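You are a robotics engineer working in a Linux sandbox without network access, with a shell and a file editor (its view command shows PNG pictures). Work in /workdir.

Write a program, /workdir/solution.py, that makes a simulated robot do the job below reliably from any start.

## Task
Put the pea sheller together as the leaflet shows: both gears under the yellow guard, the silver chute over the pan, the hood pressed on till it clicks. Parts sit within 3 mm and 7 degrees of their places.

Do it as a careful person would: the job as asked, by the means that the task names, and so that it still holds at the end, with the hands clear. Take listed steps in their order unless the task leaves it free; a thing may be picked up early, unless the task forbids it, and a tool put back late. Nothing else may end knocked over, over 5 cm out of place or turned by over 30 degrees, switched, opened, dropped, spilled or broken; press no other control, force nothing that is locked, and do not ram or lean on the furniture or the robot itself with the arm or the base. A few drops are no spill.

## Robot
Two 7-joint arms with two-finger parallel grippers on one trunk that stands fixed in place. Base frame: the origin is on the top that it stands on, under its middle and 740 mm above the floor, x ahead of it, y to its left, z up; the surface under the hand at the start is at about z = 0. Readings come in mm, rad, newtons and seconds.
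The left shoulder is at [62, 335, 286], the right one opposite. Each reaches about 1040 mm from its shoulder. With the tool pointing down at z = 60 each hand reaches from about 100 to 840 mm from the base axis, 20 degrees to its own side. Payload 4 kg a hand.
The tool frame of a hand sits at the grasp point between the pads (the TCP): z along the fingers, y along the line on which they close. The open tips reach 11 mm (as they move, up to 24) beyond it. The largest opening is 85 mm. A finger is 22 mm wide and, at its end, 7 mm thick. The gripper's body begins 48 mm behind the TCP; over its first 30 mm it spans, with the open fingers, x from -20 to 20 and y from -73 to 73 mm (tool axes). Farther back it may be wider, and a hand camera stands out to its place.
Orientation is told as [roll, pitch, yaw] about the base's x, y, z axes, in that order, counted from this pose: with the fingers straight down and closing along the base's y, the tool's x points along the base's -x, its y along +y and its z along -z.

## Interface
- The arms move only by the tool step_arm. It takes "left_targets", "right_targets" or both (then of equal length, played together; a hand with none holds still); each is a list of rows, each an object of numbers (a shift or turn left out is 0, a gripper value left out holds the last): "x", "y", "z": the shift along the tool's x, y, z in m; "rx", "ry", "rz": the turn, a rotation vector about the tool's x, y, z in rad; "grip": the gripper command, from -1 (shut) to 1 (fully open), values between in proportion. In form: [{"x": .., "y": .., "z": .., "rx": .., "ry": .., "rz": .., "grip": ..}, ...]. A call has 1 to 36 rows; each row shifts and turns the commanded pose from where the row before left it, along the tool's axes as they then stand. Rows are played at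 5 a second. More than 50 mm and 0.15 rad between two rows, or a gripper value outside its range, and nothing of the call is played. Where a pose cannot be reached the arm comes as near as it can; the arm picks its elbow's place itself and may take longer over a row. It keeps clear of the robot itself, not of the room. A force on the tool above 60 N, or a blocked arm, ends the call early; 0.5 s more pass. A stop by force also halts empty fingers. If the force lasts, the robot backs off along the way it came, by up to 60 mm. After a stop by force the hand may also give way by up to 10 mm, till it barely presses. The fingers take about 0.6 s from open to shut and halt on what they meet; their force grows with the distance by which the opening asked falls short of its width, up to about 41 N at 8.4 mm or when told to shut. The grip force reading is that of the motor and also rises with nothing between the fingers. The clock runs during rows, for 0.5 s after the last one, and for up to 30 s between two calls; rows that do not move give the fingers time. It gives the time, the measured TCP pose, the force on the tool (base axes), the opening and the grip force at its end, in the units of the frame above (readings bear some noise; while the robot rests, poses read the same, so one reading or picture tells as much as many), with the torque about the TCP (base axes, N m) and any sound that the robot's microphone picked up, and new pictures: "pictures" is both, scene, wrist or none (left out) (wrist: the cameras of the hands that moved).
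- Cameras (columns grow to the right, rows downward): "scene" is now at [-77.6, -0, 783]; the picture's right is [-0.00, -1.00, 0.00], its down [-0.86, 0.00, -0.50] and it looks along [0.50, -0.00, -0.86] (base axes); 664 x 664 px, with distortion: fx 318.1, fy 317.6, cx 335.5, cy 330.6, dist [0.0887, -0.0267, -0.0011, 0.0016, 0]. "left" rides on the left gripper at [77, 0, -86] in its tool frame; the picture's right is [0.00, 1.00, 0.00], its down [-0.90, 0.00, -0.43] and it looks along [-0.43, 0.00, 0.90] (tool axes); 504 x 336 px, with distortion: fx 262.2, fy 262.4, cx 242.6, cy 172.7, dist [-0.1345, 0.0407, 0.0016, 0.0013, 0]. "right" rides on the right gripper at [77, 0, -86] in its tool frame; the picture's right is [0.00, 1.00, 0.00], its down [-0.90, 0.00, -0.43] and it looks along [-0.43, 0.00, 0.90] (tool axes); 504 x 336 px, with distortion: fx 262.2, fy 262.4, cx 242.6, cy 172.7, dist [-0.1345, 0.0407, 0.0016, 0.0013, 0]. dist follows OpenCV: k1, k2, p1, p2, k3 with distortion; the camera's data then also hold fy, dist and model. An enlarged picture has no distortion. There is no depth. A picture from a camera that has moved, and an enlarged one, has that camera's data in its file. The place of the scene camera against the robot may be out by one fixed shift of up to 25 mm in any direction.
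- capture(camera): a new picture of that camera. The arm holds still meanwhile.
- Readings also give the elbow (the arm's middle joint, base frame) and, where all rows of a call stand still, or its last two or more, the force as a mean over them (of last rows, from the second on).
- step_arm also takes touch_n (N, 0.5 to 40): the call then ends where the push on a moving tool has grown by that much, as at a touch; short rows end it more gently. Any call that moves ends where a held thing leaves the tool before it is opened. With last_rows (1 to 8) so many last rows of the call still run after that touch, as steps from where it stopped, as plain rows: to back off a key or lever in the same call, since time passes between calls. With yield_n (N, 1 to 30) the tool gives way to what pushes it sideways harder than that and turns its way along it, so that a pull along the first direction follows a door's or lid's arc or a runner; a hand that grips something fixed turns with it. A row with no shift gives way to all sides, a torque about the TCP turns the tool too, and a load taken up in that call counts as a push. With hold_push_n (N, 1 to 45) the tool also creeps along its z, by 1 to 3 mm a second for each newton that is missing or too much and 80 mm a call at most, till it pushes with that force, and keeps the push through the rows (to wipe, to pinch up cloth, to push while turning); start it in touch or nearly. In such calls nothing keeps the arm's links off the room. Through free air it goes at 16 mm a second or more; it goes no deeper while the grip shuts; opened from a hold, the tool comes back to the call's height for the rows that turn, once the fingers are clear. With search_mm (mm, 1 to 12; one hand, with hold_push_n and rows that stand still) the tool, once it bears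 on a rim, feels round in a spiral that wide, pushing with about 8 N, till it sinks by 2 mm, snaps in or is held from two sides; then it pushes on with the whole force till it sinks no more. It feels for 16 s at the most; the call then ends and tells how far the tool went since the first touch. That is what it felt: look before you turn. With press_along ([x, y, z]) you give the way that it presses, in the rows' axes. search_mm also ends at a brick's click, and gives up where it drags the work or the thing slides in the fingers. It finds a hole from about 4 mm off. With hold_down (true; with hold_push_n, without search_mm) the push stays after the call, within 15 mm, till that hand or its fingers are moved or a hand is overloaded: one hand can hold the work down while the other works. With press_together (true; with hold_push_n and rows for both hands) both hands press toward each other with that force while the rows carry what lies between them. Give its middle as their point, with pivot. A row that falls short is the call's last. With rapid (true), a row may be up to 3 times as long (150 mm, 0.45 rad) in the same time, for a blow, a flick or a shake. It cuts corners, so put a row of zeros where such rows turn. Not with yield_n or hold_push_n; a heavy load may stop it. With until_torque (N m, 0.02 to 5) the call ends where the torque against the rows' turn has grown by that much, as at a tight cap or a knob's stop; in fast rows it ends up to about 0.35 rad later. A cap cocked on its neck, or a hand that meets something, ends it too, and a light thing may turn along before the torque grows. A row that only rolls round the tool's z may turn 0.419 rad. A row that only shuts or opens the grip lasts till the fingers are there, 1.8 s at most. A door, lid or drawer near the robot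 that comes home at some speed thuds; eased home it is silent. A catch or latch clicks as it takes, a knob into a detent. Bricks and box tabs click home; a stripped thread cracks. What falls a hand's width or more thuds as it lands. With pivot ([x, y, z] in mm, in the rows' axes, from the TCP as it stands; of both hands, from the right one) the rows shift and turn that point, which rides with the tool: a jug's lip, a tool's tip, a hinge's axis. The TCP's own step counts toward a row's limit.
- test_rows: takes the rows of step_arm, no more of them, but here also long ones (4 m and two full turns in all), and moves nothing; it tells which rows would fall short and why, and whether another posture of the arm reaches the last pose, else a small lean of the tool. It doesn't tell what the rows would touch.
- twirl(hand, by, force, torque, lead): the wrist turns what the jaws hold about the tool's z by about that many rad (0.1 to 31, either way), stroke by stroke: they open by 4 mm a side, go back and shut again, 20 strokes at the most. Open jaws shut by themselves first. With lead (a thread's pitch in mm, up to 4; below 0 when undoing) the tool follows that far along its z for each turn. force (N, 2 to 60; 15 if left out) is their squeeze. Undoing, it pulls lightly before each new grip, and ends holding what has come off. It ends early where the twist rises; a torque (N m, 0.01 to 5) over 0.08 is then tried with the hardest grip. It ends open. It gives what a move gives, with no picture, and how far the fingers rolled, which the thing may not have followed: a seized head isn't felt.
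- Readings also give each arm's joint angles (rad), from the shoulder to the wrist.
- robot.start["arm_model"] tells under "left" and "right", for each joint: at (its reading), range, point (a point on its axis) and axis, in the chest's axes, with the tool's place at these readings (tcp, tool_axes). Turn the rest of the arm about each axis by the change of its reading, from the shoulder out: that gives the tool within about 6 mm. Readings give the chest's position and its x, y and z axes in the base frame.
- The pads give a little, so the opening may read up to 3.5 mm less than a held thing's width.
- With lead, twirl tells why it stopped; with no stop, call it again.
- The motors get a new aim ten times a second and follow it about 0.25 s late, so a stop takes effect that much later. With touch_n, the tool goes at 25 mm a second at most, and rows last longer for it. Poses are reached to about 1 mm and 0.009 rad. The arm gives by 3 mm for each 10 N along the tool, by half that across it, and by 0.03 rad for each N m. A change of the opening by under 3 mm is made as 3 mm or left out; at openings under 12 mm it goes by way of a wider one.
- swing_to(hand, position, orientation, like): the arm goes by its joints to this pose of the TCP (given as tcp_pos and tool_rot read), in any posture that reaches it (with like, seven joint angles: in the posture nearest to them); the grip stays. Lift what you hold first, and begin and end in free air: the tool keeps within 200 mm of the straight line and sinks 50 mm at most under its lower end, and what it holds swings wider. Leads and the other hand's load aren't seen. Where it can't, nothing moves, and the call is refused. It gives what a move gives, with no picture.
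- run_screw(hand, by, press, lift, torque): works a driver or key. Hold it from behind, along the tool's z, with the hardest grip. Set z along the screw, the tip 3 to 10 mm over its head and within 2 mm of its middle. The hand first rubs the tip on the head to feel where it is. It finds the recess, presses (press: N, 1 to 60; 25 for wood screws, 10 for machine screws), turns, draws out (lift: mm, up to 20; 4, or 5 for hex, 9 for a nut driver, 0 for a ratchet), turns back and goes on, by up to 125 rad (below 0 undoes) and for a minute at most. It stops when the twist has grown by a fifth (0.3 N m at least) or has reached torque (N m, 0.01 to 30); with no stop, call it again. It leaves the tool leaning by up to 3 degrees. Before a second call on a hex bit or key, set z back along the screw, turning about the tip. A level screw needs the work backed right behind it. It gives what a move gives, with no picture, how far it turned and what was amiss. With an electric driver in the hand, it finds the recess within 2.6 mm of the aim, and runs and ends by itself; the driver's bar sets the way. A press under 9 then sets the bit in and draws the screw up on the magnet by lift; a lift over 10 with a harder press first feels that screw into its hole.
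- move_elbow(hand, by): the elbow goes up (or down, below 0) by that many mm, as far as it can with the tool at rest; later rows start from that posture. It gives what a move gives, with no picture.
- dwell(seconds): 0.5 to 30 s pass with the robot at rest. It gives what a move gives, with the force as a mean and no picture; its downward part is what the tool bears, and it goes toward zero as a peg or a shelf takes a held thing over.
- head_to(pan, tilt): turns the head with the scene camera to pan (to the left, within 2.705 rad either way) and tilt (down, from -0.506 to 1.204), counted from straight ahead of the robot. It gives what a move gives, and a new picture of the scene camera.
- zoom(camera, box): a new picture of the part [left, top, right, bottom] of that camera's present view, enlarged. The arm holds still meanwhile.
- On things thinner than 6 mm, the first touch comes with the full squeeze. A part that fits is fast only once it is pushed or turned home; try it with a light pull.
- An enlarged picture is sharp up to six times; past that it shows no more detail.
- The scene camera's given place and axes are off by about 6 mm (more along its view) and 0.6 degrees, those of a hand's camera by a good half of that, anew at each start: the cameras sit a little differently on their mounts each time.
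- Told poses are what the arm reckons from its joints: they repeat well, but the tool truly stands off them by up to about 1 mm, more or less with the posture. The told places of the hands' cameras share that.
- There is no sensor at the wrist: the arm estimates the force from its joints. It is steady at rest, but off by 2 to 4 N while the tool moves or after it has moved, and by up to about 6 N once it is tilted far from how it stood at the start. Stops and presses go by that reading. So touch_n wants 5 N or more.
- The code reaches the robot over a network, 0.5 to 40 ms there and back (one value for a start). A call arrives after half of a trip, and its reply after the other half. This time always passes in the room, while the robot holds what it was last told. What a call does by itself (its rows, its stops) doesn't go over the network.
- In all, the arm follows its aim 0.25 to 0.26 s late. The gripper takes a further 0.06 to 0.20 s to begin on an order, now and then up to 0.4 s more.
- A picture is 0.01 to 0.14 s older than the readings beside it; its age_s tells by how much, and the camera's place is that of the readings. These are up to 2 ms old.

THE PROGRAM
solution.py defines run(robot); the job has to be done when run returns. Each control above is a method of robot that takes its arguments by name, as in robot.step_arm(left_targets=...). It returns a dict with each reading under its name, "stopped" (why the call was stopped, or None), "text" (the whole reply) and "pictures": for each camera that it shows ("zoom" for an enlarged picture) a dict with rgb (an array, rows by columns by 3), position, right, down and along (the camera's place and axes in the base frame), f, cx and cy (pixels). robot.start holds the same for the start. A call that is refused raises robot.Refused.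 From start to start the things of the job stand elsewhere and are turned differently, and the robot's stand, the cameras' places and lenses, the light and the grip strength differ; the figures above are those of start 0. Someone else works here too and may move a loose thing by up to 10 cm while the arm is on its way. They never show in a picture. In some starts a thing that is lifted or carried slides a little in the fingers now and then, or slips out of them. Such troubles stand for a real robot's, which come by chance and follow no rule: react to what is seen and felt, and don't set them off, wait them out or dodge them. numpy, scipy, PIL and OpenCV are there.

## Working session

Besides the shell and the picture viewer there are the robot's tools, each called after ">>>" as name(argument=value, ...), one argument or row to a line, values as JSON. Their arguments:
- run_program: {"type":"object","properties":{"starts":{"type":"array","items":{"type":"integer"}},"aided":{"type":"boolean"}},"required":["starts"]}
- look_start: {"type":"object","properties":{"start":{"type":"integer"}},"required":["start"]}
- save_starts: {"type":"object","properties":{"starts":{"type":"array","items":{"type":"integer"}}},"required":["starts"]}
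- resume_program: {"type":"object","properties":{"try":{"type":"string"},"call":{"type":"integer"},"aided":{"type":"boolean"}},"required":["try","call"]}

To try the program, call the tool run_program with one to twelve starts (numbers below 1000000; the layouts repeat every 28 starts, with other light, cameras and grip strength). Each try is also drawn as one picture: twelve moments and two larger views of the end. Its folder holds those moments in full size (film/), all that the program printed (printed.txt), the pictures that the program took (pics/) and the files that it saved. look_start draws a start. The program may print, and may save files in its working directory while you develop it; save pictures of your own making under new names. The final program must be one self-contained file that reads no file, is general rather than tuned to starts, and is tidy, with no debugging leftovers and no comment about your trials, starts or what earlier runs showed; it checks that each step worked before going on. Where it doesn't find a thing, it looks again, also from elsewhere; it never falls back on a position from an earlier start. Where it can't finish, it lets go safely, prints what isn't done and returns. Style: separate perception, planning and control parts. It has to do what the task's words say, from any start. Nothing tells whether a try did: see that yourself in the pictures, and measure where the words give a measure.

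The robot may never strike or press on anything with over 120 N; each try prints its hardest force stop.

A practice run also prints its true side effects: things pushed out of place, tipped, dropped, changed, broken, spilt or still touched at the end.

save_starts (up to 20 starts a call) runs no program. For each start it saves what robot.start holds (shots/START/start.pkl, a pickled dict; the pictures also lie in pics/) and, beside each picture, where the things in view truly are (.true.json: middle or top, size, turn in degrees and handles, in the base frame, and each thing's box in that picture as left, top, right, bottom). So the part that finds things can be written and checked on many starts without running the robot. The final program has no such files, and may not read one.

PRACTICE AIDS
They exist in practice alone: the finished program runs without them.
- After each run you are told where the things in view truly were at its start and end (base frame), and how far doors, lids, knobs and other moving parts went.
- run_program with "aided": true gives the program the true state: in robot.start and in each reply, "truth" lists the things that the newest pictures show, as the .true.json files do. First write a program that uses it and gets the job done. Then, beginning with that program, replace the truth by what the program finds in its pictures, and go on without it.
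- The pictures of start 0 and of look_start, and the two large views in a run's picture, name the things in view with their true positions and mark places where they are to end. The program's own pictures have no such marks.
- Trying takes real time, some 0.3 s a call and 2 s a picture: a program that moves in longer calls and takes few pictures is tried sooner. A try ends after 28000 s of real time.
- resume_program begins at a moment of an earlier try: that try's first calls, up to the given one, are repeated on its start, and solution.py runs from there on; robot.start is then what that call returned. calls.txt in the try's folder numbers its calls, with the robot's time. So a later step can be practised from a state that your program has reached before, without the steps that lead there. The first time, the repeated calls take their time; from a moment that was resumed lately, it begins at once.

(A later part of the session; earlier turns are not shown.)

```bash
cd /workdir; cat src/40_planning.py | sed -n 420,790p
```

```text
        lo, hi = points.min(0), points.max(0)
        return min([lo[2], 20.0] + [body.clearance(points) for body in obstacles if body.near(lo - 20, hi + 20)])

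    def limbs_clear(self, arm, joints, obstacles):
        bones = arm.chain.skeleton(joints)[1:]
        balls = np.vstack([np.linspace(a, b, 8) for a, b in zip(bones, bones[1:])])[2:]
        lo, hi = balls.min(0) - 80, balls.max(0) + 80
        overhang = self.bench.overhang(bones)
        inside = overhang < self.leeway or overhang < self.bench.overhang(arm.chain.skeleton(arm.joints)[1:]) + 2
        return inside and lo[2] > -15 and all(body.clearance(balls, LIMB_RADIUS) > 8
                                              for body in obstacles if body.near(lo, hi))

    def can_hold(self, arm, tool, obstacles):
        """Whether the arm, elbow up, has room to hold its hand at a pose."""
        joints = arm.chain.posture(tool)
        return joints is not None and self.limbs_clear(arm, joints, obstacles)

    def trace(self, arm, joints, waypoints, obstacles, width=None, load=None, margin=0.0):
        """The joints after a path, or None if it is out of reach or blocked. Without a width the hand isn't tested."""
        for start, goal in zip(waypoints, waypoints[1:]):
            for tool in between(start, goal, 30, .15):
                slack, joints = arm.chain.slack(joints), arm.chain.follow(joints, tool)
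                if joints is None or arm.chain.slack(joints) < .03 < slack:
                    return None
                if not self.limbs_clear(arm, joints, obstacles):
                    return None
                if width is not None and self.hand_clearance(tool, width, obstacles + [arm.foot], load, 150) < margin:
                    return None
        return joints

    def routes(self, arm, joints, start, goal, obstacles, width, load=None):
        """Ways through free air, each with the joints at its end: up, across and down, the lowest first."""
        if gap_between(start, goal) < 45 and angle_between(start, goal) < .5:
            end = self.trace(arm, joints, [start, goal], obstacles, width, None, 1)
            if end is not None:
                yield [goal], end
        hang = max(-np.min(hand_points(width, load, 150) @ tool[2, :3]) for tool in (start, goal))
        spin = spin_between(start, goal)
        spins = sorted((spin, spin - np.copysign(2 * np.pi, spin)),
                       key=lambda turning: abs(arm.chain.roll_after(joints, turning, goal)) // 2.8 + abs(turning) / 7)
        for turning, detour, height in itertools.product(spins, (False, True), (105, 172, 290, 45)):
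            if abs(arm.chain.roll_after(joints, turning, goal)) > 3.9:
                continue
            up, over = (shifted(tool, Z * max(0, height + hang - tool[2, 3])) for tool in (start, goal))
            hub = np.r_[350, .3 * arm.chain.shoulder[1], max(up[2, 3], over[2, 3])]
            across = crossing([up[:3, 3]] + [hub] * detour + [over[:3, 3]], start, goal, turning)
            end = self.trace(arm, joints, [start, up], obstacles)
            if end is not None:
                end = self.trace(arm, end, across, obstacles, width, load, 15)
            if end is not None:
                end = self.trace(arm, end, [over, goal], obstacles, width, load, 2)
            if end is not None and np.all(np.abs(end[::2]) < arm.chain.limits[::2, 1] - .15):
                yield across + [goal], end

    def route(self, arm, goal):
        """A way from where the hand is to a pose, or None."""
        obstacles = self.obstacles(arm, parked=False)
        for path, _ in self.routes(arm, arm.joints, arm.tool, goal, obstacles, arm.width, arm.load):
            if self.confirm(arm, path):
                return path
        return None

    def way_back(self, arm):
        """A way to the porch that begins by going back along the hand's trail, raised clear of things; or None."""
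        obstacles, path, joints = self.obstacles(arm, parked=False), [arm.tool], arm.joints
        for past in arm.trail[::-1][:20]:
            for raised in (shifted(past, Z * rise) for rise in (0, 30, 70, 130)):
                end = self.trace(arm, joints, [path[-1], raised], obstacles, arm.width, arm.load, 8)
                if end is not None:
                    path, joints = path + [raised], end
                    for onward, _ in self.routes(arm, joints, raised, arm.porch, obstacles, arm.width, arm.load):
                        if self.confirm(arm, path[1:] + onward):
                            return path[1:] + onward
                    break
        return None

    def way_out(self, arm):
        """A straight way to where the joints can swing freely back to their usual posture, or None."""
        obstacles = self.obstacles(arm, parked=False)
        for rise, share in itertools.product((220, 140, 70, 0), (0, .3)):
            up = shifted(arm.tool, Z * rise)
            path = [up, shifted(up, (arm.home - up)[:3, 3] * share)]
            joints = self.trace(arm, arm.joints, [arm.tool] + path, obstacles)
            if joints is not None and self.confirm(arm, path) and all(
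                    self.limbs_clear(arm, posture, obstacles)
                    and self.hand_clearance(arm.chain.forward(posture)[0], arm.width, obstacles, arm.load, 150) > 15
                    for posture in np.linspace(joints, arm.ready, 25)):
                return path
        return None

    def way_home(self, arm):
        """A way to where the joints can swing home that takes no more leeway than it must, or None."""
        usual, path = self.leeway, None
        for self.leeway in (usual, 12, 30, 70):
            path = path or self.route(arm, arm.porch) or self.way_out(arm) or self.way_back(arm)
        self.leeway = usual
        return path

    @staticmethod
    def strain(arm, tool):
        """A cost for a pose that rises toward the ends of the arm's reach."""
        reach = np.linalg.norm(apply(tool, arm.chain.wrist) - arm.chain.shoulder)
        if not 258 < reach < arm.chain.span - 8:
            return np.inf
        return reach / 1500 + max(0, 310 - reach) / 100 + max(0, reach - arm.chain.span + 50) / 40

    def opening_for(self, arm, thing, grasp):
        """How wide to open for a grasp, or None if there is no room for it."""
        obstacles = self.obstacles(arm, thing)
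        tool, width = thing.pose @ grasp.closing, grasp.pinch.width
        if not self.can_hold(arm, tool, obstacles):
            return None
        obstacles.append(arm.foot)
        askew = angle_between(grasp.closing, grasp.held)
        if self.hand_clearance(tool, width, obstacles) < 1.5:
            return None
        if askew > .05:
            squared = apply(tool @ inverse(grasp.held), feelers(thing.shape, 150))
            if min(body.clearance(squared) for body in obstacles) < 2:
                return None
        for spare, margin in ((22, 2.5), (14, 2.5), (8, 1.5)):
            opening = min(85, width + spare + 40 * askew)
            ways = (tool, backed(tool, 25), backed(tool, 55), shifted(tool, 30 * Z), shifted(tool, 70 * Z))
            if (self.hand_clearance(tool, opening, [thing]) > 1.5
                    and all(self.hand_clearance(at, opening, obstacles) > margin for at in ways)):
                return opening
        return None

    def picks(self, things):
        """All grasps of these things that are within reach, with their costs."""
        for thing in things:
            thing.pose = thing.kind.down_of(thing.pose)[1]
            for grasp, arm in itertools.product(grasps_of(thing.kind, underside(thing)), self.arms):
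                tool = thing.pose @ grasp.closing
                cost = grasp.cost + self.strain(arm, tool) + .08 * abs(spin_between(arm.tool, tool))
                if cost < np.inf:
                    at_hand = gap_between(arm.tool, backed(tool, LOOK_BACK)) < 30
                    yield cost - .4 * at_hand, arm, thing, grasp

    def seat_poses(self, step):
        return [self.bench.seat(step) @ way for way in step.turns]

    def can_seat(self, arm, step, target, held, width, margin=1.9):
        """Whether the hand has room to set a part at its seat and to let go of it."""
        tool = shifted(target @ held, Z * step.drop)
        obstacles = [self.bench.frame, *self.bench.seated]
        return (self.strain(arm, tool) < np.inf
                and all(self.hand_clearance(shifted(tool, Z * up), width + spare, obstacles) > margin
                        for up, spare in ((0, 0), (0, 8), (12, 8), (30, 8))))

    def lift(self, tool, load, obstacles):
        """Shifts that raise a load clear: straight up or, from under an overhang, sideways first; or None."""
        def clearance(shift):
            return self.hand_clearance(shifted(tool, shift), load.width, obstacles, load, 300)
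        least = min(1, clearance(5 * Z)) - 1
        for reach, angle in [(0, 0), *itertools.product((15, 35), np.arange(8) * np.pi / 4)]:
            aside = turn(Z * angle) @ (reach, 0, 5)
            if all(clearance(aside + Z * rise) > least + reach / 15 for rise in (0, 20, 40, 65, 90)):
                return [5 * Z, aside] * bool(reach) + [aside + 20 * Z]
        return None

    def carry(self, arm, thing, grasp, opening, target, hover, laying=None):
        """A transfer by this grasp, if the arm can make all of it."""
        tool, load = thing.pose @ grasp.closing, Load(thing.kind, inverse(grasp.held), grasp.pinch.width)
        end, others = target @ grasp.held, self.obstacles(arm, thing)
        lift = self.can_hold(arm, end, others) and self.lift(tool, load, others)
        if not lift:
            return None
        look, lifted, above = backed(tool, LOOK_BACK), shifted(tool, lift[-1]), shifted(end, Z * hover)
        approaches = self.routes(arm, arm.joints, arm.tool, look, others + [thing], opening)
        for path, joints in itertools.islice(approaches, 2):
            joints = self.trace(arm, joints, [look, tool, lifted], others)
            if joints is None:
                continue
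            for onward, last in itertools.islice(self.routes(arm, joints, lifted, above, others, load.width, load), 2):
                if (self.trace(arm, last, [above, end], others) is not None
                        and self.confirm(arm, path + [tool] + onward + [end])):
                    return Transfer(arm, thing, grasp, opening, path, lift, target, laying)
        return None

    def first_of(self, options, attempt):
        """What 'attempt' makes of the cheapest option that has room at both ends. An option is a cost, an arm, a
        thing, a grasp and an aim; after one has failed, those that only hold the part a little differently are left."""
        opening_for, failed = functools.cache(self.opening_for), set()
        for _, arm, thing, grasp, aim in sorted(options, key=lambda option: option[0]):
            manner = (arm, thing, id(getattr(aim, 'rest', aim)), manner_of(grasp))
            opening = manner not in failed and opening_for(arm, thing, grasp)
            transfer = opening and attempt(arm, thing, grasp, opening, aim)
            if transfer:
                return transfer
            if opening and transfer is None:
                failed.add(manner)
        return None

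    def direct(self, step, picks):
        """A transfer straight into the frame."""
        def attempt(arm, thing, grasp, opening, target):
            return (self.can_seat(arm, step, target, grasp.held, grasp.pinch.width)
                    and self.carry(arm, thing, grasp, opening, target, step.mouth + HOVER - step.seat[2]))
        options = []
        for (cost, arm, thing, grasp), target in itertools.product(picks, self.seat_poses(step)):
            tool = target @ grasp.held
            if lean_of(tool) < step.lean:
                cost += lean_of(tool) + self.strain(arm, tool) + .08 * abs(spin_between(thing.pose @ grasp.held, tool))
                options += [(cost, arm, thing, grasp, target)] * int(cost < np.inf)
        return self.first_of(options, attempt)

    def can_take(self, kind, down, at, obstacles):
        """Whether a part that lies at a pose has plenty of room for one of its handiest grasps."""
        tools = [(at @ grasp.held, min(85, grasp.pinch.width + 30)) for grasp in handiest(kind, tuple(down))]
        return any(self.hand_clearance(shifted(tool, 6 * Z), width, obstacles, most=150) > 7
                   and any(self.strain(arm, tool) < .6 and self.can_hold(arm, tool, [self.bench.frame])
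                           for arm in self.arms) for tool, width in tools)

    def places(self, near):
        """Points all over the known table at a handy reach, the nearest to a pose first."""
        grid = np.stack(np.meshgrid(np.arange(140, 720, 35), np.arange(-600, 500, 35)), axis=-1).reshape(-1, 2)
        reach = np.min([np.linalg.norm(grid - arm.chain.shoulder[:2], axis=1) for arm in self.arms], axis=0)
        grid = grid[(self.bench.within_table(grid) > 15) & (reach > 270) & (reach < 650)]
        return grid[np.argsort(np.linalg.norm(grid - near[:2, 3], axis=1))]

    def spots(self, arm, load, laying, near, but=None, away_from=None):
        """That way to lay a load down, moved to each free place on the table where the hand can do so and the part
        can be taken again, unlike any where it has lain before. The roomy places come first."""
        kind, held, width = load.kind, inverse(load.grip), min(85, load.width + 20)
        grid = self.places(near)
        if away_from:
            grid = grid[np.linalg.norm(grid - away_from.centre[:2], axis=1) > ELBOW_ROOM + kind.shape.radius]
        others = self.obstacles(arm, but)
        obstacles = others + [arm.foot]
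        former = [thing.pose for thing in self.bench.taken + [but] if thing and thing.kind is kind]
        for room, (x, y) in itertools.product((18, 6), grid):
            if min(body.clearance(np.array([(x, y, 10.)]), 18) for body in obstacles) < room:
                continue
            spots = [laying.moved(planar(x, y, yaw)) for yaw in np.arange(12) * np.pi / 6]
            for spot in sorted(spots, key=lambda spot: angle_between(spot.release @ held, near)):
                points, tool = apply(spot.rest, feelers(kind.shape, 150)), spot.release @ held
                if (self.strain(arm, tool) < .6 and self.bench.within_table(points).min() > room - 18
                        and all(gap_between(spot.rest, at) > 60 or angle_between(spot.rest, at) > .7 for at in former)
                        and self.can_hold(arm, tool, others)
                        and min(body.clearance(points) for body in obstacles) > room
                        and self.hand_clearance(backed(tool, 30), width, obstacles, most=150) > room / 2
                        and self.hand_clearance(shifted(tool, 4 * Z), width, obstacles, most=150) > 3
                        and self.can_take(kind, spot.down, spot.rest, obstacles)):
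                    yield spot

    def indirect(self, picks, away_from=None):
        """A transfer to a place on the table from which the part is easier to take, turned upright if it isn't."""
        def attempt(arm, thing, grasp, opening, laying):
            load = Load(thing.kind, inverse(grasp.held), grasp.pinch.width)
            spots = self.spots(arm, load, laying, thing.pose @ grasp.closing, thing, away_from)
            transfers = (self.carry(arm, thing, grasp, opening, spot.release, 25, spot)
                         for spot in itertools.islice(spots, 0, 12, 3))
            return next(filter(None, transfers), None)
        options = []
        for thing, group in itertools.groupby(picks, lambda pick: pick[2]):
            down = underside(thing)
            options += [(cost + laying.cost, arm, thing, grasp, laying) for cost, arm, _, grasp in group
                        for laying in layings_after(thing.kind, down, grasp)]
        return self.first_of(options, attempt)

    def way_down(self, arm):
        """A way for a hand to lay down what it holds, or None."""
        load = arm.load
        ways = layings(load.kind, inverse(load.grip), load.width, 20)
        for laying in sorted(ways, key=lambda laying: laying.cost):
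            for spot in itertools.islice(self.spots(arm, load, laying, arm.tool), 0, 60, 3):
                if self.route(arm, shifted(spot.release @ inverse(load.grip), 25 * Z)):
                    return spot
        return None

    def transfer(self, step, things):
        picks = list(self.picks(things))
        return self.direct(step, picks) or self.indirect(picks)

    def clearing(self, thing, neighbours):
        """A transfer that takes one of these neighbours away from a thing that is hemmed in, the nearest first."""
        points = apply(thing.pose, feelers(thing.shape, 150))
        for other in sorted(neighbours, key=lambda other: np.linalg.norm(points - other.centre, axis=1).min()):
            transfer = self.indirect(self.picks([other]), thing)
            if transfer:
                return transfer
        return None

    def freedom(self, thing, shift):
        """How many of a sample of its grasps would have room if a thing were shifted so."""
        lying, thing.pose = thing.pose, shifted(thing.pose, shift)
        count = sum(bool(self.opening_for(*pick[1:])) for pick in thinned(np.array(list(self.picks([thing]))), 150))
        thing.pose = lying
        return count

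    def strokes(self, thing):
        """The shifts by which a thing can slide over the table or the board to a freer place, the best first."""
        bench, centre = self.bench, thing.centre
        points = apply(thing.pose, feelers(thing.shape, 150)) + 1.5 * Z
        others = bench.bodies(thing) + [Body(HEAD_POST, np.eye(4))] + [arm.foot for arm in self.arms]

        def passable(shift):
            footing = ringed([centre + shift], 8)
            return (all(body.clearance(points + shift) > min(2, body.clearance(points) - .5) for body in others)
                    and bench.within_table(np.array(footing)).min() > min(0, bench.within_table(centre[None])[0] - 9)
                    and (not bench.on_board(centre) or bench.on_board(np.c_[footing, np.zeros(4)]).all()))
        ways = [bench.frame.pose[:3, :3] @ turn(Z * k * np.pi / 8) @ X for k in range(16)]
        slides = [list(itertools.takewhile(passable, np.outer(np.arange(5, 105, 5), way))) for way in ways]
        gains = [(self.freedom(thing, slide[-1]), slide[-1]) for slide in slides if len(slide) > 1]
        least = self.freedom(thing, 0) if points[:, 2].min() < BOARD_TOP + 6 else np.inf
        return [shift for count, shift in sorted(gains, key=lambda gain: -gain[0]) if count > least]

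    def fingerings(self, thing):
        """The poses with room that hold the shut fingertips over a thing, the most upright and central first."""
        skin, others = apply(thing.pose, thing.shape.skin), self.bench.bodies(thing)
        spots = [np.r_[spot, np.max(skin[np.linalg.norm(skin[:, :2] - spot, axis=1) < 9, 2], initial=0) + FINGER_GAP]
                 for spot in [thing.centre[:2]] + ringed([thing.centre], 6)]
        tips = draw_hand(0).verts[draw_hand(0).verts[:, 2] > 0]
        for lean, spot, bearing, roll in itertools.product((.05, .4, .7, .9, 1.05, 1.2), spots, range(24), range(4)):
            axes = turn(Z * bearing * np.pi / 12) @ turn(X * lean) @ TOOL_DOWN @ turn(Z * roll * np.pi / 2)
            heights = tips @ axes[2]
            tool = pose(spot - axes @ tips[heights < heights.min() + 1.5].mean(0), axes)
            if (self.hand_clearance(shifted(tool, -Z * FINGER_GAP), 0, others, most=150) > 2
                    and self.hand_clearance(tool, 0, [thing], most=150) > 2):
                yield tool

    def dragging(self, thing):
        """A way to drag a thing, or None. The hand comes in above the line along which it draws the thing out."""
        strokes = self.strokes(thing)[:4]
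        for stroke, tool, arm in itertools.product(strokes, self.fingerings(thing) if strokes else (), self.arms):
            others, low = self.obstacles(arm, thing), shifted(tool, -Z * (FINGER_GAP + 2))
            course = [shifted(tool, stroke), tool, low, shifted(low, stroke)]
            if (self.strain(arm, low) < np.inf and self.can_hold(arm, low, others)
                    and all(self.hand_clearance(at, 0, [arm.foot, *bodies]) > 2
                            for ends, bodies in ((course[2:], others), (course[:2], others + [thing]))
                            for at in ends[:1] + between(*ends, 15))):
                for path, joints in self.routes(arm, arm.joints, arm.tool, course[0], others + [thing], 0):
                    if self.trace(arm, joints, course, others) is not None and self.confirm(arm, path + course[1:]):
                        return Drag(arm, path, tool, stroke)
        return None

    def slanted(self, pans):
        """A transfer of the pan to its seat with the hand at a steep slant, from which it can turn the pan over."""
        picks = [(cost - 8 * lean_of(grasp.held), arm, pan, grasp) for cost, arm, pan, grasp in self.picks(pans)
                 if grasp.pinch is PAN.pinches[0] and lean_of(grasp.held) > .1]
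        return self.direct(STEPS[0], picks)

    def pouring(self, arm):
        """A way to bring the held pan, tilted, over an open place on the table, and the poses in which it is
        turned over there; or None."""
        load, obstacles, held = arm.load, self.obstacles(arm, parked=False), inverse(arm.load.grip)
        tipped = [pose(rotation=turn(unit(np.cross(Z, held[:3, 2])) * tilt) @ held[:3, :3]) for tilt in POUR]
        places = [(x, y) for x, y in self.places(arm.tool) if self.bench.within_table(np.array([(x, y)]))[0] > 70
                  and min(body.clearance(np.array([(x, y, 10.)]), 50) for body in obstacles) > 0]
        for height, (x, y), yaw in itertools.product((100, 145, 190), places, np.arange(12) * np.pi / 6):
            course = [shifted(planar(x, y, yaw) @ at, Z * max(height - 30, height - apply(at, arm.chain.wrist)[2]))
                      for at in tipped]
            if all(self.strain(arm, at) < np.inf and self.can_hold(arm, at, obstacles)
                   and self.hand_clearance(at, load.width, obstacles, load, 150) > 10 for at in course[::-1]):
                for path, joints in self.routes(arm, arm.joints, arm.tool, course[0], obstacles, load.width, load):
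                    if (self.trace(arm, joints, course, obstacles, load.width, load, 5) is not None
                            and self.confirm(arm, path + course[1:])):
                        return path, course
        return None

    @staticmethod
    def lookouts(arm, target, distance, bearings):
        """Poses from which the hand's camera looks at a point, turned by these angles from its shoulder's line."""
        toward = np.arctan2(*(target - arm.chain.shoulder)[1::-1])
        for bearing, tilt in bearings:
            tool = pose(rotation=turn(Z * (toward + bearing * arm.chain.side)) @ TOOL_DOWN @ turn(Y * tilt))
            yield shifted(tool, target - apply(tool @ arm.mount, distance * Z))
```

```bash
cd /workdir; cat dev/t49.py; sed -n 330,700p src/30_perception.py
```

```text
from cases import *
from PIL import Image
d='/workdir/runs/047_start326/pics/'
def load(n,err=np.eye(4),hiders=()):
    j=json.load(open(f'{d}{n:03d}_zoom.json')); rgb=np.array(Image.open(f'{d}{n:03d}_zoom.png').convert('RGB'))
    return View(rgb,j['f'],(j['cx'],j['cy']),camera_pose(j)@err,list(hiders))
F=planar(490,-30,0)
res={}
for name,ns in (('left',(15,18,22,25)),('right',(33,36,40,43))):
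    at,err,score=calibrate([load(n) for n in ns],F,(6,6,.3,.002,.002,.03)); print(name,at[:3,3],yaw_of(at),err[:3,3],rotvec_of(err),score); res[name]=at,err
pickle.dump(res,open('/tmp/cal326.pkl','wb'))
ims=[]
for name,(at,err) in res.items():
    bodies=[Body(FRAME.shape,at)]+[Thing(s.kind.shape,at@pose(s.seat)@s.turns[0],kind=s.kind) for s in STEPS[:9]]
    seat=at@pose(STEPS[9].seat)
    for n in (287,290):
        v=load(n,err,bodies[1:]); fr=refine(v,FRAME.shape,at,(1.5,1.5,.4,.002,.002,.003),2.6)
        v=load(n,err,bodies)
        sp=np.array([1,1,1,.02,.02,.02]); sh=HULL.shape
        def tell(lab,s):
            off=inverse(seat)@s.pose; print(name,n,lab,f'{s.score:.2f} shown {s.shown:.2f}',apply(off,sh.middle)-sh.middle,np.degrees(rotvec_of(off)))
        print('frame',round(fr.score,2),(fr.pose-at)[:3,3])
        home=refine(v,sh,seat,sp,2); tell('home',home)
        tell('caught',locate(v,sh,[shifted(seat,Z*h) for h in range(4,65,4)],3,sp))
        c=locate(v,sh,cocked_poses(sh,seat),3,2*sp); tell('cocked',c)
        tell('result',locate_seated(v,HULL,seat))
        ims+=[draw(v,[(sh,home.pose,f'{name} {n} home')],size=756),draw(v,[(sh,c.pose,'cocked')],size=756)]
pickle.dump(ims,open('/tmp/ims.pkl','wb'))
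    return replace(seen, pose=level) if judge(view, kind.shape, level).score > seen.score - .2 else seen


def likelihood(kind, seen):
    """What speaks for a sighting against others: a good fit, of much of a big thing, that lies in a usual way."""
    fullness = .15 * seen.colours + .3 * seen.shown + .2 * np.log(kind.shape.radius / 40)
    return seen.score * (.6 + fullness) - .14 * (not kind.lies_ready(seen.pose))


def likeliest(view, kind, sightings):
    return grounded(view, kind, max(sightings, key=functools.partial(likelihood, kind)))


def locate_lying(view, kind, point, reach, downs):
    """Look for a kind of thing near a point, lying any way round with one of these sides down."""
    sightings = []
    for _, group in itertools.groupby(downs, lambda down: tuple(down) if kind.readiness(down) > .99 else None):
        guesses = []
        for down in group:
            alike = sum(down @ twin[:3, :3] @ down > .99 for twin in kind.twins)
            middle = view.points_at(view.pixels(point), apply(kind.resting(down, 0, 0, 0), kind.shape.middle))
            guesses += [kind.resting(down, *middle[:2], yaw) for yaw in turn_steps(kind.shape, np.pi / alike)[1:]]
        sightings.append(locate(view, kind.shape, guesses, reach, lying_spread(kind)))
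    return likeliest(view, kind, sightings)


def blobs(view, kind, allowed, most):
    """Points over the table where the view shows unexplained corners in a kind's colour, the likeliest first."""
    shape = kind.shape
    height = apply(kind.resting(kind.downs[0], 0, 0, 0), shape.middle)
    grain = view.grain(view.points_at(np.array(view.rgb.shape[1::-1]) / 2, height))
    size = min(shape.step * np.sqrt(shape.paints[shape.paint].sum()), 1.2 * shape.radius) / grain / 4
    colour, texture = quartered(view.paint(shape.paint)), view.texture
    rows, columns = np.nonzero(cv2.dilate(texture.sum(axis=2), np.ones((9, 9), np.uint8)) > .05)
    points = view.points_at(np.c_[columns, rows] * 4 + 1.5, 3 * Z)
    free = np.zeros_like(colour)
    free[rows, columns] = allowed(points) & in_sight(points, view.eye, view.hiders)
    xx, yy, xy = np.moveaxis(cv2.GaussianBlur(texture * free[..., None], (0, 0), size / 2), -1, 0)
    corners = np.maximum(xx + yy - np.hypot(xx - yy, 2 * xy), 0)
    likely = np.sqrt(corners * size) * cv2.GaussianBlur(colour * free, (0, 0), size / 2.5)
    peaks = (likely >= cv2.dilate(likely, np.ones((int(size) | 3,) * 2, np.uint8))) & (likely > .12)
    rows, columns = np.nonzero(peaks)
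    order = np.argsort(-likely[rows, columns])[:most]
    return view.points_at(np.c_[columns, rows][order] * 4 + 1.5, height)


def overlap(view, *pair):
    """Whether two bodies would take up much the same place in a view."""
    return any(other.hides(2 * apply(one.pose, thinned(one.shape.skin, 150)) - view.eye, view.eye, 2).mean() > .5
               for one, other in (pair, pair[::-1]))


def discover(view, wanted, allowed, anyhow=False, claims=()):
    """The wanted things that a view shows, up to so many of each kind, lying as they usually do or 'anyhow'.
    Where several kinds fit one thing the fullest fit has it; 'claims' are earlier sightings that compete for it."""
    wanted, claims, hiders, tried, found = dict(wanted), list(claims), view.hiders, [], []

    def scan(kind):
        downs = [down for down in kind.downs if anyhow or kind.readiness(down) > .99]
        for point in blobs(view, kind, functools.partial(allowed, kind), wanted[kind] + 5):
            if sum(other is kind and seen.score > CLEAR and seen.shown > .75 for other, seen in claims) >= wanted[kind]:
                return
            if all(other is not kind or np.linalg.norm(point - spot) > 6 for other, spot in tried):
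                tried.append((kind, point))
                claims.append((kind, locate_lying(view, kind, point, 7 + .45 * kind.shape.radius, downs)))

    for least in (CLEAR, CLEAR, SURE, SURE):
        for kind in wanted:
            if wanted[kind] > sum(other is kind and seen.score > least for other, seen in claims):
                scan(kind)
        for kind, seen in sorted(claims, key=lambda claim: -likelihood(*claim)):
            thing = Thing(kind.shape, seen.pose, 3, kind)
            if wanted[kind] > 0 and seen.score + .05 * seen.colours > least + .05:
                claims.remove((kind, seen))
                if not any(overlap(view, thing, other) for other in found):
                    wanted[kind] -= 1
                    found.append(thing)
        view.hiders = hiders + found
    return found


def discover_leaflet(view, allowed):
    """The leaflet's pose, or None. Its sheet is found as a patch of printed paper, and then fitted by its border."""
    blank = cv2.morphologyEx(cv2.blur(view.rgb, (3, 3)), cv2.MORPH_CLOSE, np.ones((35, 35), np.uint8))
    red, blue, light = hues_of(quartered(blank))
    ink = cv2.GaussianBlur(ramp(light - hues_of(quartered(view.rgb))[2], .05, .15), (0, 0), 4)
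    bright = ramp(light - np.percentile(light, 99), -.4, -.2) * ramp(light - view.light, .1, .3)
    paper = np.pad(grey(red, blue) * bright * ramp(ink, .03, .15), 1)
    corners = LEAFLET.shape.prisms[0].verts[[0, 1, 4]]
    across, up = (grid.reshape(-1, 1) for grid in np.meshgrid(*[np.linspace(-.06, 1.06, 10)] * 2))
    sheet = corners[0] + across * (corners[2] - corners[0]) + up * (corners[1] - corners[0])
    inside = ((np.abs(across - .5) < .5) & (np.abs(up - .5) < .5))[:, 0]
    weights = np.where(inside, 1 / inside.sum(), -1 / (~inside).sum())

    def paper_at(points):
        column, row = np.moveaxis(np.clip(view.pixels(points) / 4 + 1, 0, np.array(paper.shape[::-1]) - 1), -1, 0)
        return paper[row.astype(int), column.astype(int)]
    spots = np.stack(np.meshgrid(np.arange(0, 1100, 15.), np.arange(-800, 800, 15.), 0.), axis=-1).reshape(-1, 3)
    spots = spots[allowed(spots) & (paper_at(spots + Z * sheet[:, 2].mean()) > .3)]
    if not len(spots):
        return None
    yaws = np.arange(90) * np.pi / 45
    merits = np.array([paper_at(spots[:, None] + apply(planar(0, 0, yaw), sheet)) @ weights for yaw in yaws])
    if merits.max() < .6:
        return None
    yaw, spot = np.unravel_index(merits.argmax(), merits.shape)
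    blank = View(blank, view.f, view.middle, view.camera, view.hiders, view.light)
    return refine(blank, LEAFLET.shape, planar(*spots[spot, :2], yaws[yaw]), (15, 15, .1, 3e-4, 3e-4, .05), 14).pose


def lookalikes(kind, at):
    """The pose, and those that a poor view may have taken for it."""
    if kind is GUARD:
        return [at, at @ pose(kind.shape.centre) @ HALF_TURN @ pose(-kind.shape.centre)]
    if kind is CRANK:
        return [at, at @ pose(rotation=turn(X * (np.pi + np.sign(at[2, 1]) * .164)))]
    return [at]


def turned_about(at, point, rotvec):
    return pose(point, turn(rotvec)) @ pose(-point) @ at


def locate_near(view, kind, at, reach):
    """Look for a lying thing that was last seen at a pose."""
    middle = apply(at, kind.shape.middle)
    guesses = [[turned_about(alike, middle, Z * yaw) for yaw in turn_steps(kind.shape, .3)]
               for alike in lookalikes(kind, at)]
    return likeliest(view, kind, [locate(view, kind.shape, group, reach, lying_spread(kind)) for group in guesses])


def backing(view, shape, at, rival):
    """How well a view bears out those edges of a shape at a pose that it wouldn't have at a rival pose;
    a half if there are none."""
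    (_, pixels, across, _), (_, others, ways, _) = (outline(view, shape, one, 900) for one in (at, rival))
    grain = view.grain(apply(at, shape.middle))
    gaps, near = (pixels[:, None] - others) * grain, max(1, 2.5 * grain)
    shared = ((np.abs(across @ ways.T) > .85) & (np.abs(np.sum(gaps * across[:, None], axis=2)) < near)
              & (np.linalg.norm(gaps, axis=2) < near + 1.5 * shape.step))
    own = ~shared.any(axis=1)
    return (support(view, pixels[own], across[own], grain).sum() + 3) / (own.sum() + 6) if own.any() else .5


def right_way_round(view, kind, seen):
    """A sighting, or its reverse if the few edges in which the two differ speak for that."""
    if kind not in REVERSALS:
        return seen
    shape = kind.shape
    reverse = seen.pose @ turned_about(np.eye(4), shape.middle, REVERSALS[kind] * np.pi)
    other = refine(view, shape, reverse, lying_spread(kind), 1.5)
    lead = backing(view, shape, other.pose, seen.pose) - backing(view, shape, seen.pose, other.pose)
    return grounded(view, kind, other) if lead > .04 and other.score > seen.score - .2 else seen


def locate_afresh(view, kind, at):
    """Look closely for a lying thing that was last seen at a pose, but may lie otherwise."""
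    seen = locate_near(view, kind, at, 20)
    if seen.score < SURE + .08 or not kind.lies_ready(seen.pose):
        other = locate_lying(view, kind, apply(at, kind.shape.centre), 24, kind.downs)
        seen = max(seen, other, key=functools.partial(likelihood, kind))
    return seen


def locate_held(view, kind, tool, grip):
    """Look for a part between the pads, where it may have slid or swung since it was at 'grip' in the tool's axes."""
    axes, pads = tool[:3, :3], apply(tool, 16 * Z)
    alikes = lookalikes(kind, tool @ grip) if kind is GUARD else [tool @ grip]

    def within(swing, slides):
        guesses = [shifted(turned_about(alike, pads, axes[:, 1] * angle), axes[:, 2] * slide)
                   for alike in alikes for angle in turn_steps(kind.shape, swing) for slide in slides]
        return locate(view, kind.shape, guesses, (1.5, 4 + 14 * swing), (3, .4, 3, .015, .1, .015), axes)
    still = refine(view, kind.shape, tool @ grip, (3, .4, 3, .015, .03, .015), 2, axes)
    near, far = within(.07, (0, 2)), within(.45, (0, -3, 3, 6, 9))
    return max(near, far, still, key=lambda seen: seen.score - .02 * (seen is not near)
               - .3 * min(angle_between(seen.pose, alike) for alike in alikes))


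def cocked_poses(shape, seat):
    """Poses of a part that has one side down in its seat and the other caught above it."""
    return [shifted(seat @ pose(shape.middle, turn(axis * angle)) @ pose(-shape.middle), Z * abs(angle) * length / 2)
            for axis, length in zip((Y, X), shape.hi - shape.lo) for angle in np.outer(SIDES, (.08, .16, .24)).flat]


def locate_seated(view, kind, seat):
    """Look for a part at its seat, and caught or cocked above it. A crank may still be swinging."""
    shape = PLAIN.shape if kind is CRANK else kind.shape
    spread = np.array([1, 1, 1, .02, .02, .02])
    home = refine(view, shape, seat, spread, 2)
    caught = locate(view, shape, [shifted(seat, Z * height) for height in range(4, 65, 4)], 3, spread)
    if shape is not PLAIN.shape:
        caught = max(caught, locate(view, shape, cocked_poses(shape, seat), 3, 2 * spread), key=score_of)
    return caught if caught.score > home.score + .15 else home


@functools.cache
def aspects(shape):
    """Directions all round a shape and, for each, what shows from there: points on edges, the edges' directions,
    and points in the shape's own colour. The points count from its middle."""
    heights, angles = np.linspace(-.995, .995, 200), 2.4 * np.arange(200)
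    directions = np.c_[np.c_[np.cos(angles), np.sin(angles)] * np.sqrt(1 - heights ** 2)[:, None], heights]
    table = []
    for eye in shape.middle + 280 * directions:
        (points, tangents), (skin, paints) = shape.edges_seen(eye, 400), shape.skin_seen(eye, 100)
        skin = np.vstack([skin[paints == shape.paint], shape.middle])
        table.append([rows[np.linspace(0, len(rows) - 1, count).astype(int)]
                      for rows, count in ((points - shape.middle, 72), (tangents, 72), (skin - shape.middle, 24))])
    return [np.array(column, np.float32) for column in (directions, *zip(*table))]


def strange_strokes(view):
    """A view's strokes, without those that the known bodies account for."""
    known = np.zeros(view.strokes.shape, np.uint8)
    for body in view.hiders:
        rest = view.with_hiders(other for other in view.hiders if other is not body)
        _, pixels, across, _ = outline(rest, body.shape, body.pose, 4000)
        known[(facing_of(across), *np.round(pixels).astype(int).T[::-1])] = 1
    known = np.array([cv2.dilate(layer, np.ones((5, 5), np.uint8)) for layer in known])
    return view.strokes * (1 - .7 * (known | np.roll(known, 1, axis=0) | np.roll(known, -1, axis=0)))


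def merits(view, strokes, shape, places, rotations):
    """Roughly how well each of many poses of a shape, given by its middle and its rotation, goes with a view."""
    directions, edges, tangents, skin = aspects(shape)
    places = apply(inverse(view.camera), places).astype(np.float32)
    axes = (np.swapaxes(rotations, 1, 2) @ view.camera[:3, :3]).astype(np.float32)
    aspect = np.argmin((axes @ places[..., None])[..., 0] @ directions.T, axis=1)

    def at(points):
        local = points[aspect] @ axes + places[:, None]
        pixels = (local[..., :2] / local[..., 2:] * view.f + view.middle + .5).astype(int)
        return tuple(np.moveaxis(np.clip(pixels, 0, np.array(view.rgb.shape[1::-1]) - 1), -1, 0)[::-1])
    facing = facing_of((tangents[aspect] @ axes)[..., 1::-1] * (-1, 1))
    return strokes[(facing, *at(edges))].mean(axis=1) * (.1 + view.paint(shape.paint)[at(skin)].mean(axis=1))


def best_apart(places, merit, cell, each, most):
    """The indices of the most deserving places, up to 'each' from any one cell of a grid."""
    order = np.argsort(-merit)
    cells = np.unique(np.round(places[order] / cell), axis=0, return_inverse=True)[1].ravel()
    grouped = np.argsort(cells, kind='stable')
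    rank = np.empty_like(grouped)
    rank[grouped] = np.arange(len(cells)) - np.searchsorted(cells[grouped], cells[grouped])
    return order[rank < each][:most]


class Dragnet:
    """A search in several views for a part that may lie in any way, on or in the bodies round a point.
    Many poses are drawn by lot, and the best are varied again and again in finer and finer pictures."""

    def __init__(self, views, kind, centre, bodies, lots):
        self.views = [view.with_hiders(view.hiders + bodies) for view in views]
        self.kind, self.centre, self.bodies, self.lots = kind, centre, bodies, lots
        self.shape = PLAIN.shape if kind is CRANK else kind.shape
        self.size = np.linalg.norm(self.shape.verts - self.shape.middle, axis=1).max()
        self.levels = [[self.patch(view, min(self.size / parts, grain)) for view in self.views]
                       for parts, grain in ((16, 2.4), (22, 1.8), (32, 1.3))]

    def patch(self, view, grain):
        crop = view.crop(self.centre, 170, grain)
        return crop, strange_strokes(crop)

    def say(self, places):
        """How much each view counts at each place."""
        say = np.array([.15 + .85 * view.shows(places) for view in self.views])
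        return say / np.maximum(say.sum(axis=0), 2)

    def seeds(self):
        """Places close to a support where the views show edges in the part's colour."""
        places = self.centre + self.lots.uniform((-150, -150, -70), (150, 150, 110), (100000, 3))
        room = np.min([places[:, 2]] + [body.shape.distance(apply(inverse(body.pose), places))
                                        for body in self.bodies], axis=0)
        places, votes = places[(room > 4) & (room < .8 * self.size)], 0
        for (patch, strokes), weight in zip(self.levels[0], self.say(places)):
            blur = functools.partial(cv2.GaussianBlur, ksize=(0, 0), sigmaX=.3 * self.size / patch.grain(self.centre))
            likely = blur(patch.paint(self.shape.paint) * blur(strokes.max(axis=0).astype(np.float32)))
            votes += weight * likely[tuple(np.clip(patch.pixels(places), 0, len(likely) - 1).astype(int).T[::-1])]
        return places[best_apart(places, votes, .7 * self.size, 3, 1500)]

    def attitudes(self, count):
        """Rotations, of which half are those of a part that lies on a level support."""
        level = np.array([self.kind.resting(down, 0, 0, yaw)[:3, :3]
                          for down in self.kind.downs for yaw in np.arange(48) * np.pi / 24])
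        rotations = Rotation.from_quat(self.lots.normal(size=(count, 4))).as_matrix()
        rotations[::2] = self.lots.choice(level, len(rotations[::2]))
        return rotations

    def guesses(self, seeds, apart):
        """Some likely poses that are bred from these places of the part's middle, and kept about that far apart."""
        places, say = np.repeat(seeds, 30, axis=0), np.repeat(self.say(seeds), 30, axis=1)
        rotations = self.attitudes(len(places))
        for patches, (each, most, noise) in zip(self.levels, ((50, 1500, .3), (10, 300, .18), (3, 75, .08))):
            def merit_of(at, turned, weights):
                return sum(weight * merits(*patch, self.shape, at, turned) for patch, weight in zip(patches, weights))
            kept = best_apart(places, merit_of(places, rotations, say), apart, each, most)
            places, rotations, say, brood = places[kept], rotations[kept], say[:, kept], min(60, 9000 // most)
            for _ in range(4):
                steps = self.lots.normal(0, noise, (len(kept), brood, 6)) * np.linspace(0, 1, brood)[:, None]
                steps = steps.reshape(-1, 6)
                places = np.repeat(places, brood, axis=0) + steps[:, :3] * self.size / 2
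                rotations = Rotation.from_rotvec(steps[:, 3:]).as_matrix() @ np.repeat(rotations, brood, axis=0)
                merit = merit_of(places, rotations, np.repeat(say, brood, axis=1))
                best = merit.reshape(-1, brood).argmax(axis=1) + brood * np.arange(len(kept))
                places, rotations, merit = places[best], rotations[best], merit[best]
        return [pose(places[k] - rotations[k] @ self.shape.middle, rotations[k])
                for k in best_apart(places, merit, apart, 2, 36)]

    def judged(self, shape, at):
        seen = [judge(view, shape, at) for view in self.views]
        shown, above_table = np.array([one.shown for one in seen]), ramp(apply(at, shape.verts)[:, 2].min(), -14, -4)
        return Sighting(at, above_table * shown @ [one.score for one in seen] / max(shown.sum(), 1.2), shown.mean())

    def fitted(self, shape, guess):
        pivot = pose(apply(guess, shape.middle))
        rest = inverse(pivot) @ guess
        x = adjust(shape, self.views, lambda x, _: pivot @ nudge(x) @ rest, (5, 5, 5, .2, .2, .2), (2.5, 2, 1.5, 1, 1))
        return self.judged(shape, pivot @ nudge(x) @ rest)

    def haul(self, hunches=()):
        """The best sighting. 'Hunches' are poses that are worth a try in any case. If nothing is clear at first,
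        the places that came off best are searched again more closely."""
        found = [self.fitted(self.shape, guess) for guess in (*self.guesses(self.seeds(), self.size), *hunches)]
        found.sort(key=score_of, reverse=True)
        if found[0].score < CLEAR:
            middles = np.repeat([apply(seen.pose, self.shape.middle) for seen in found[:5]], 300, axis=0)
            seeds = self.lots.normal(middles, .15 * self.size)
            found += [self.fitted(self.shape, guess) for guess in self.guesses(seeds, self.size / 4)]
        return self.set_right(max(found, key=score_of).pose)

    def set_right(self, at):
        """The best sighting of the whole part among the poses that look much like this one."""
        shape = self.kind.shape
        turns = [np.eye(4)] + [turned_about(np.eye(4), self.shape.middle, axis * np.pi) for axis in (X, Y, Z)]
        if self.kind is CRANK:
            turns = [way @ pose(rotation=turn(X * roll)) for way in turns[::3] for roll in np.arange(0, 6.3, .1)]
            turns = sorted(turns, key=lambda way: -self.judged(shape, at @ way).score)[:4]
        best = max((self.fitted(shape, at @ way) for way in turns), key=score_of)
        if self.kind is PLAIN:
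            best.pose = best.pose @ pose(rotation=turn(-X * np.arctan2(*best.pose[2, 1:3])))
        return best


def calibrate(views, frame, spread):
    """The frame's pose, and the hand camera's error on its mount, from that camera's views of the frame."""
    spread, corners = np.r_[spread, 3.5, 3.5, 3.5, .008, .008, .008], thinned(FRAME.shape.verts, 20)
    rough = [(view, locate_near(view, FRAME, frame, 18)) for view in views]

    def placing(x, view):
        return view.camera @ inverse(nudge(x[6:])) @ inverse(view.camera) @ frame @ nudge(x[:6])

    def misses(x):
        gaps = [view.pixels(apply(placing(x, view), corners)) - view.pixels(apply(seen.pose, corners))
                for view, seen in rough if seen.score > SURE]
        return np.r_[np.ravel(gaps) / 3, x / spread]
    start = least_squares(misses, np.zeros(12), x_scale=spread).x
    x = adjust(FRAME.shape, views, placing, spread, (3, 2.5, 2, 1.5, 1, 1, .7), start)
    score = np.mean([judge(view, FRAME.shape, placing(x, view)).score for view in views])
    return frame @ nudge(x[:6]), nudge(x[6:]), score


def stitched(tiles):
    """One view from enlarged pictures that a camera took from one place."""
    f = max(tile.f for tile in tiles)
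    corners = [(np.array([(0, 0), tile.rgb.shape[1::-1]]) - tile.middle) * f / tile.f for tile in tiles]
    lo, hi = np.min(corners, axis=(0, 1)), np.max(corners, axis=(0, 1))
    rgb = np.zeros((*(hi - lo).astype(int)[::-1], 3), np.uint8)
    for tile in tiles:
        scale = f / tile.f
        cv2.warpAffine(tile.rgb, np.c_[np.eye(2) * scale, -lo - scale * tile.middle], rgb.shape[1::-1], rgb,
                       cv2.INTER_CUBIC, cv2.BORDER_TRANSPARENT)
    return View(rgb, f, -lo, tiles[0].camera, tiles[0].hiders)
```

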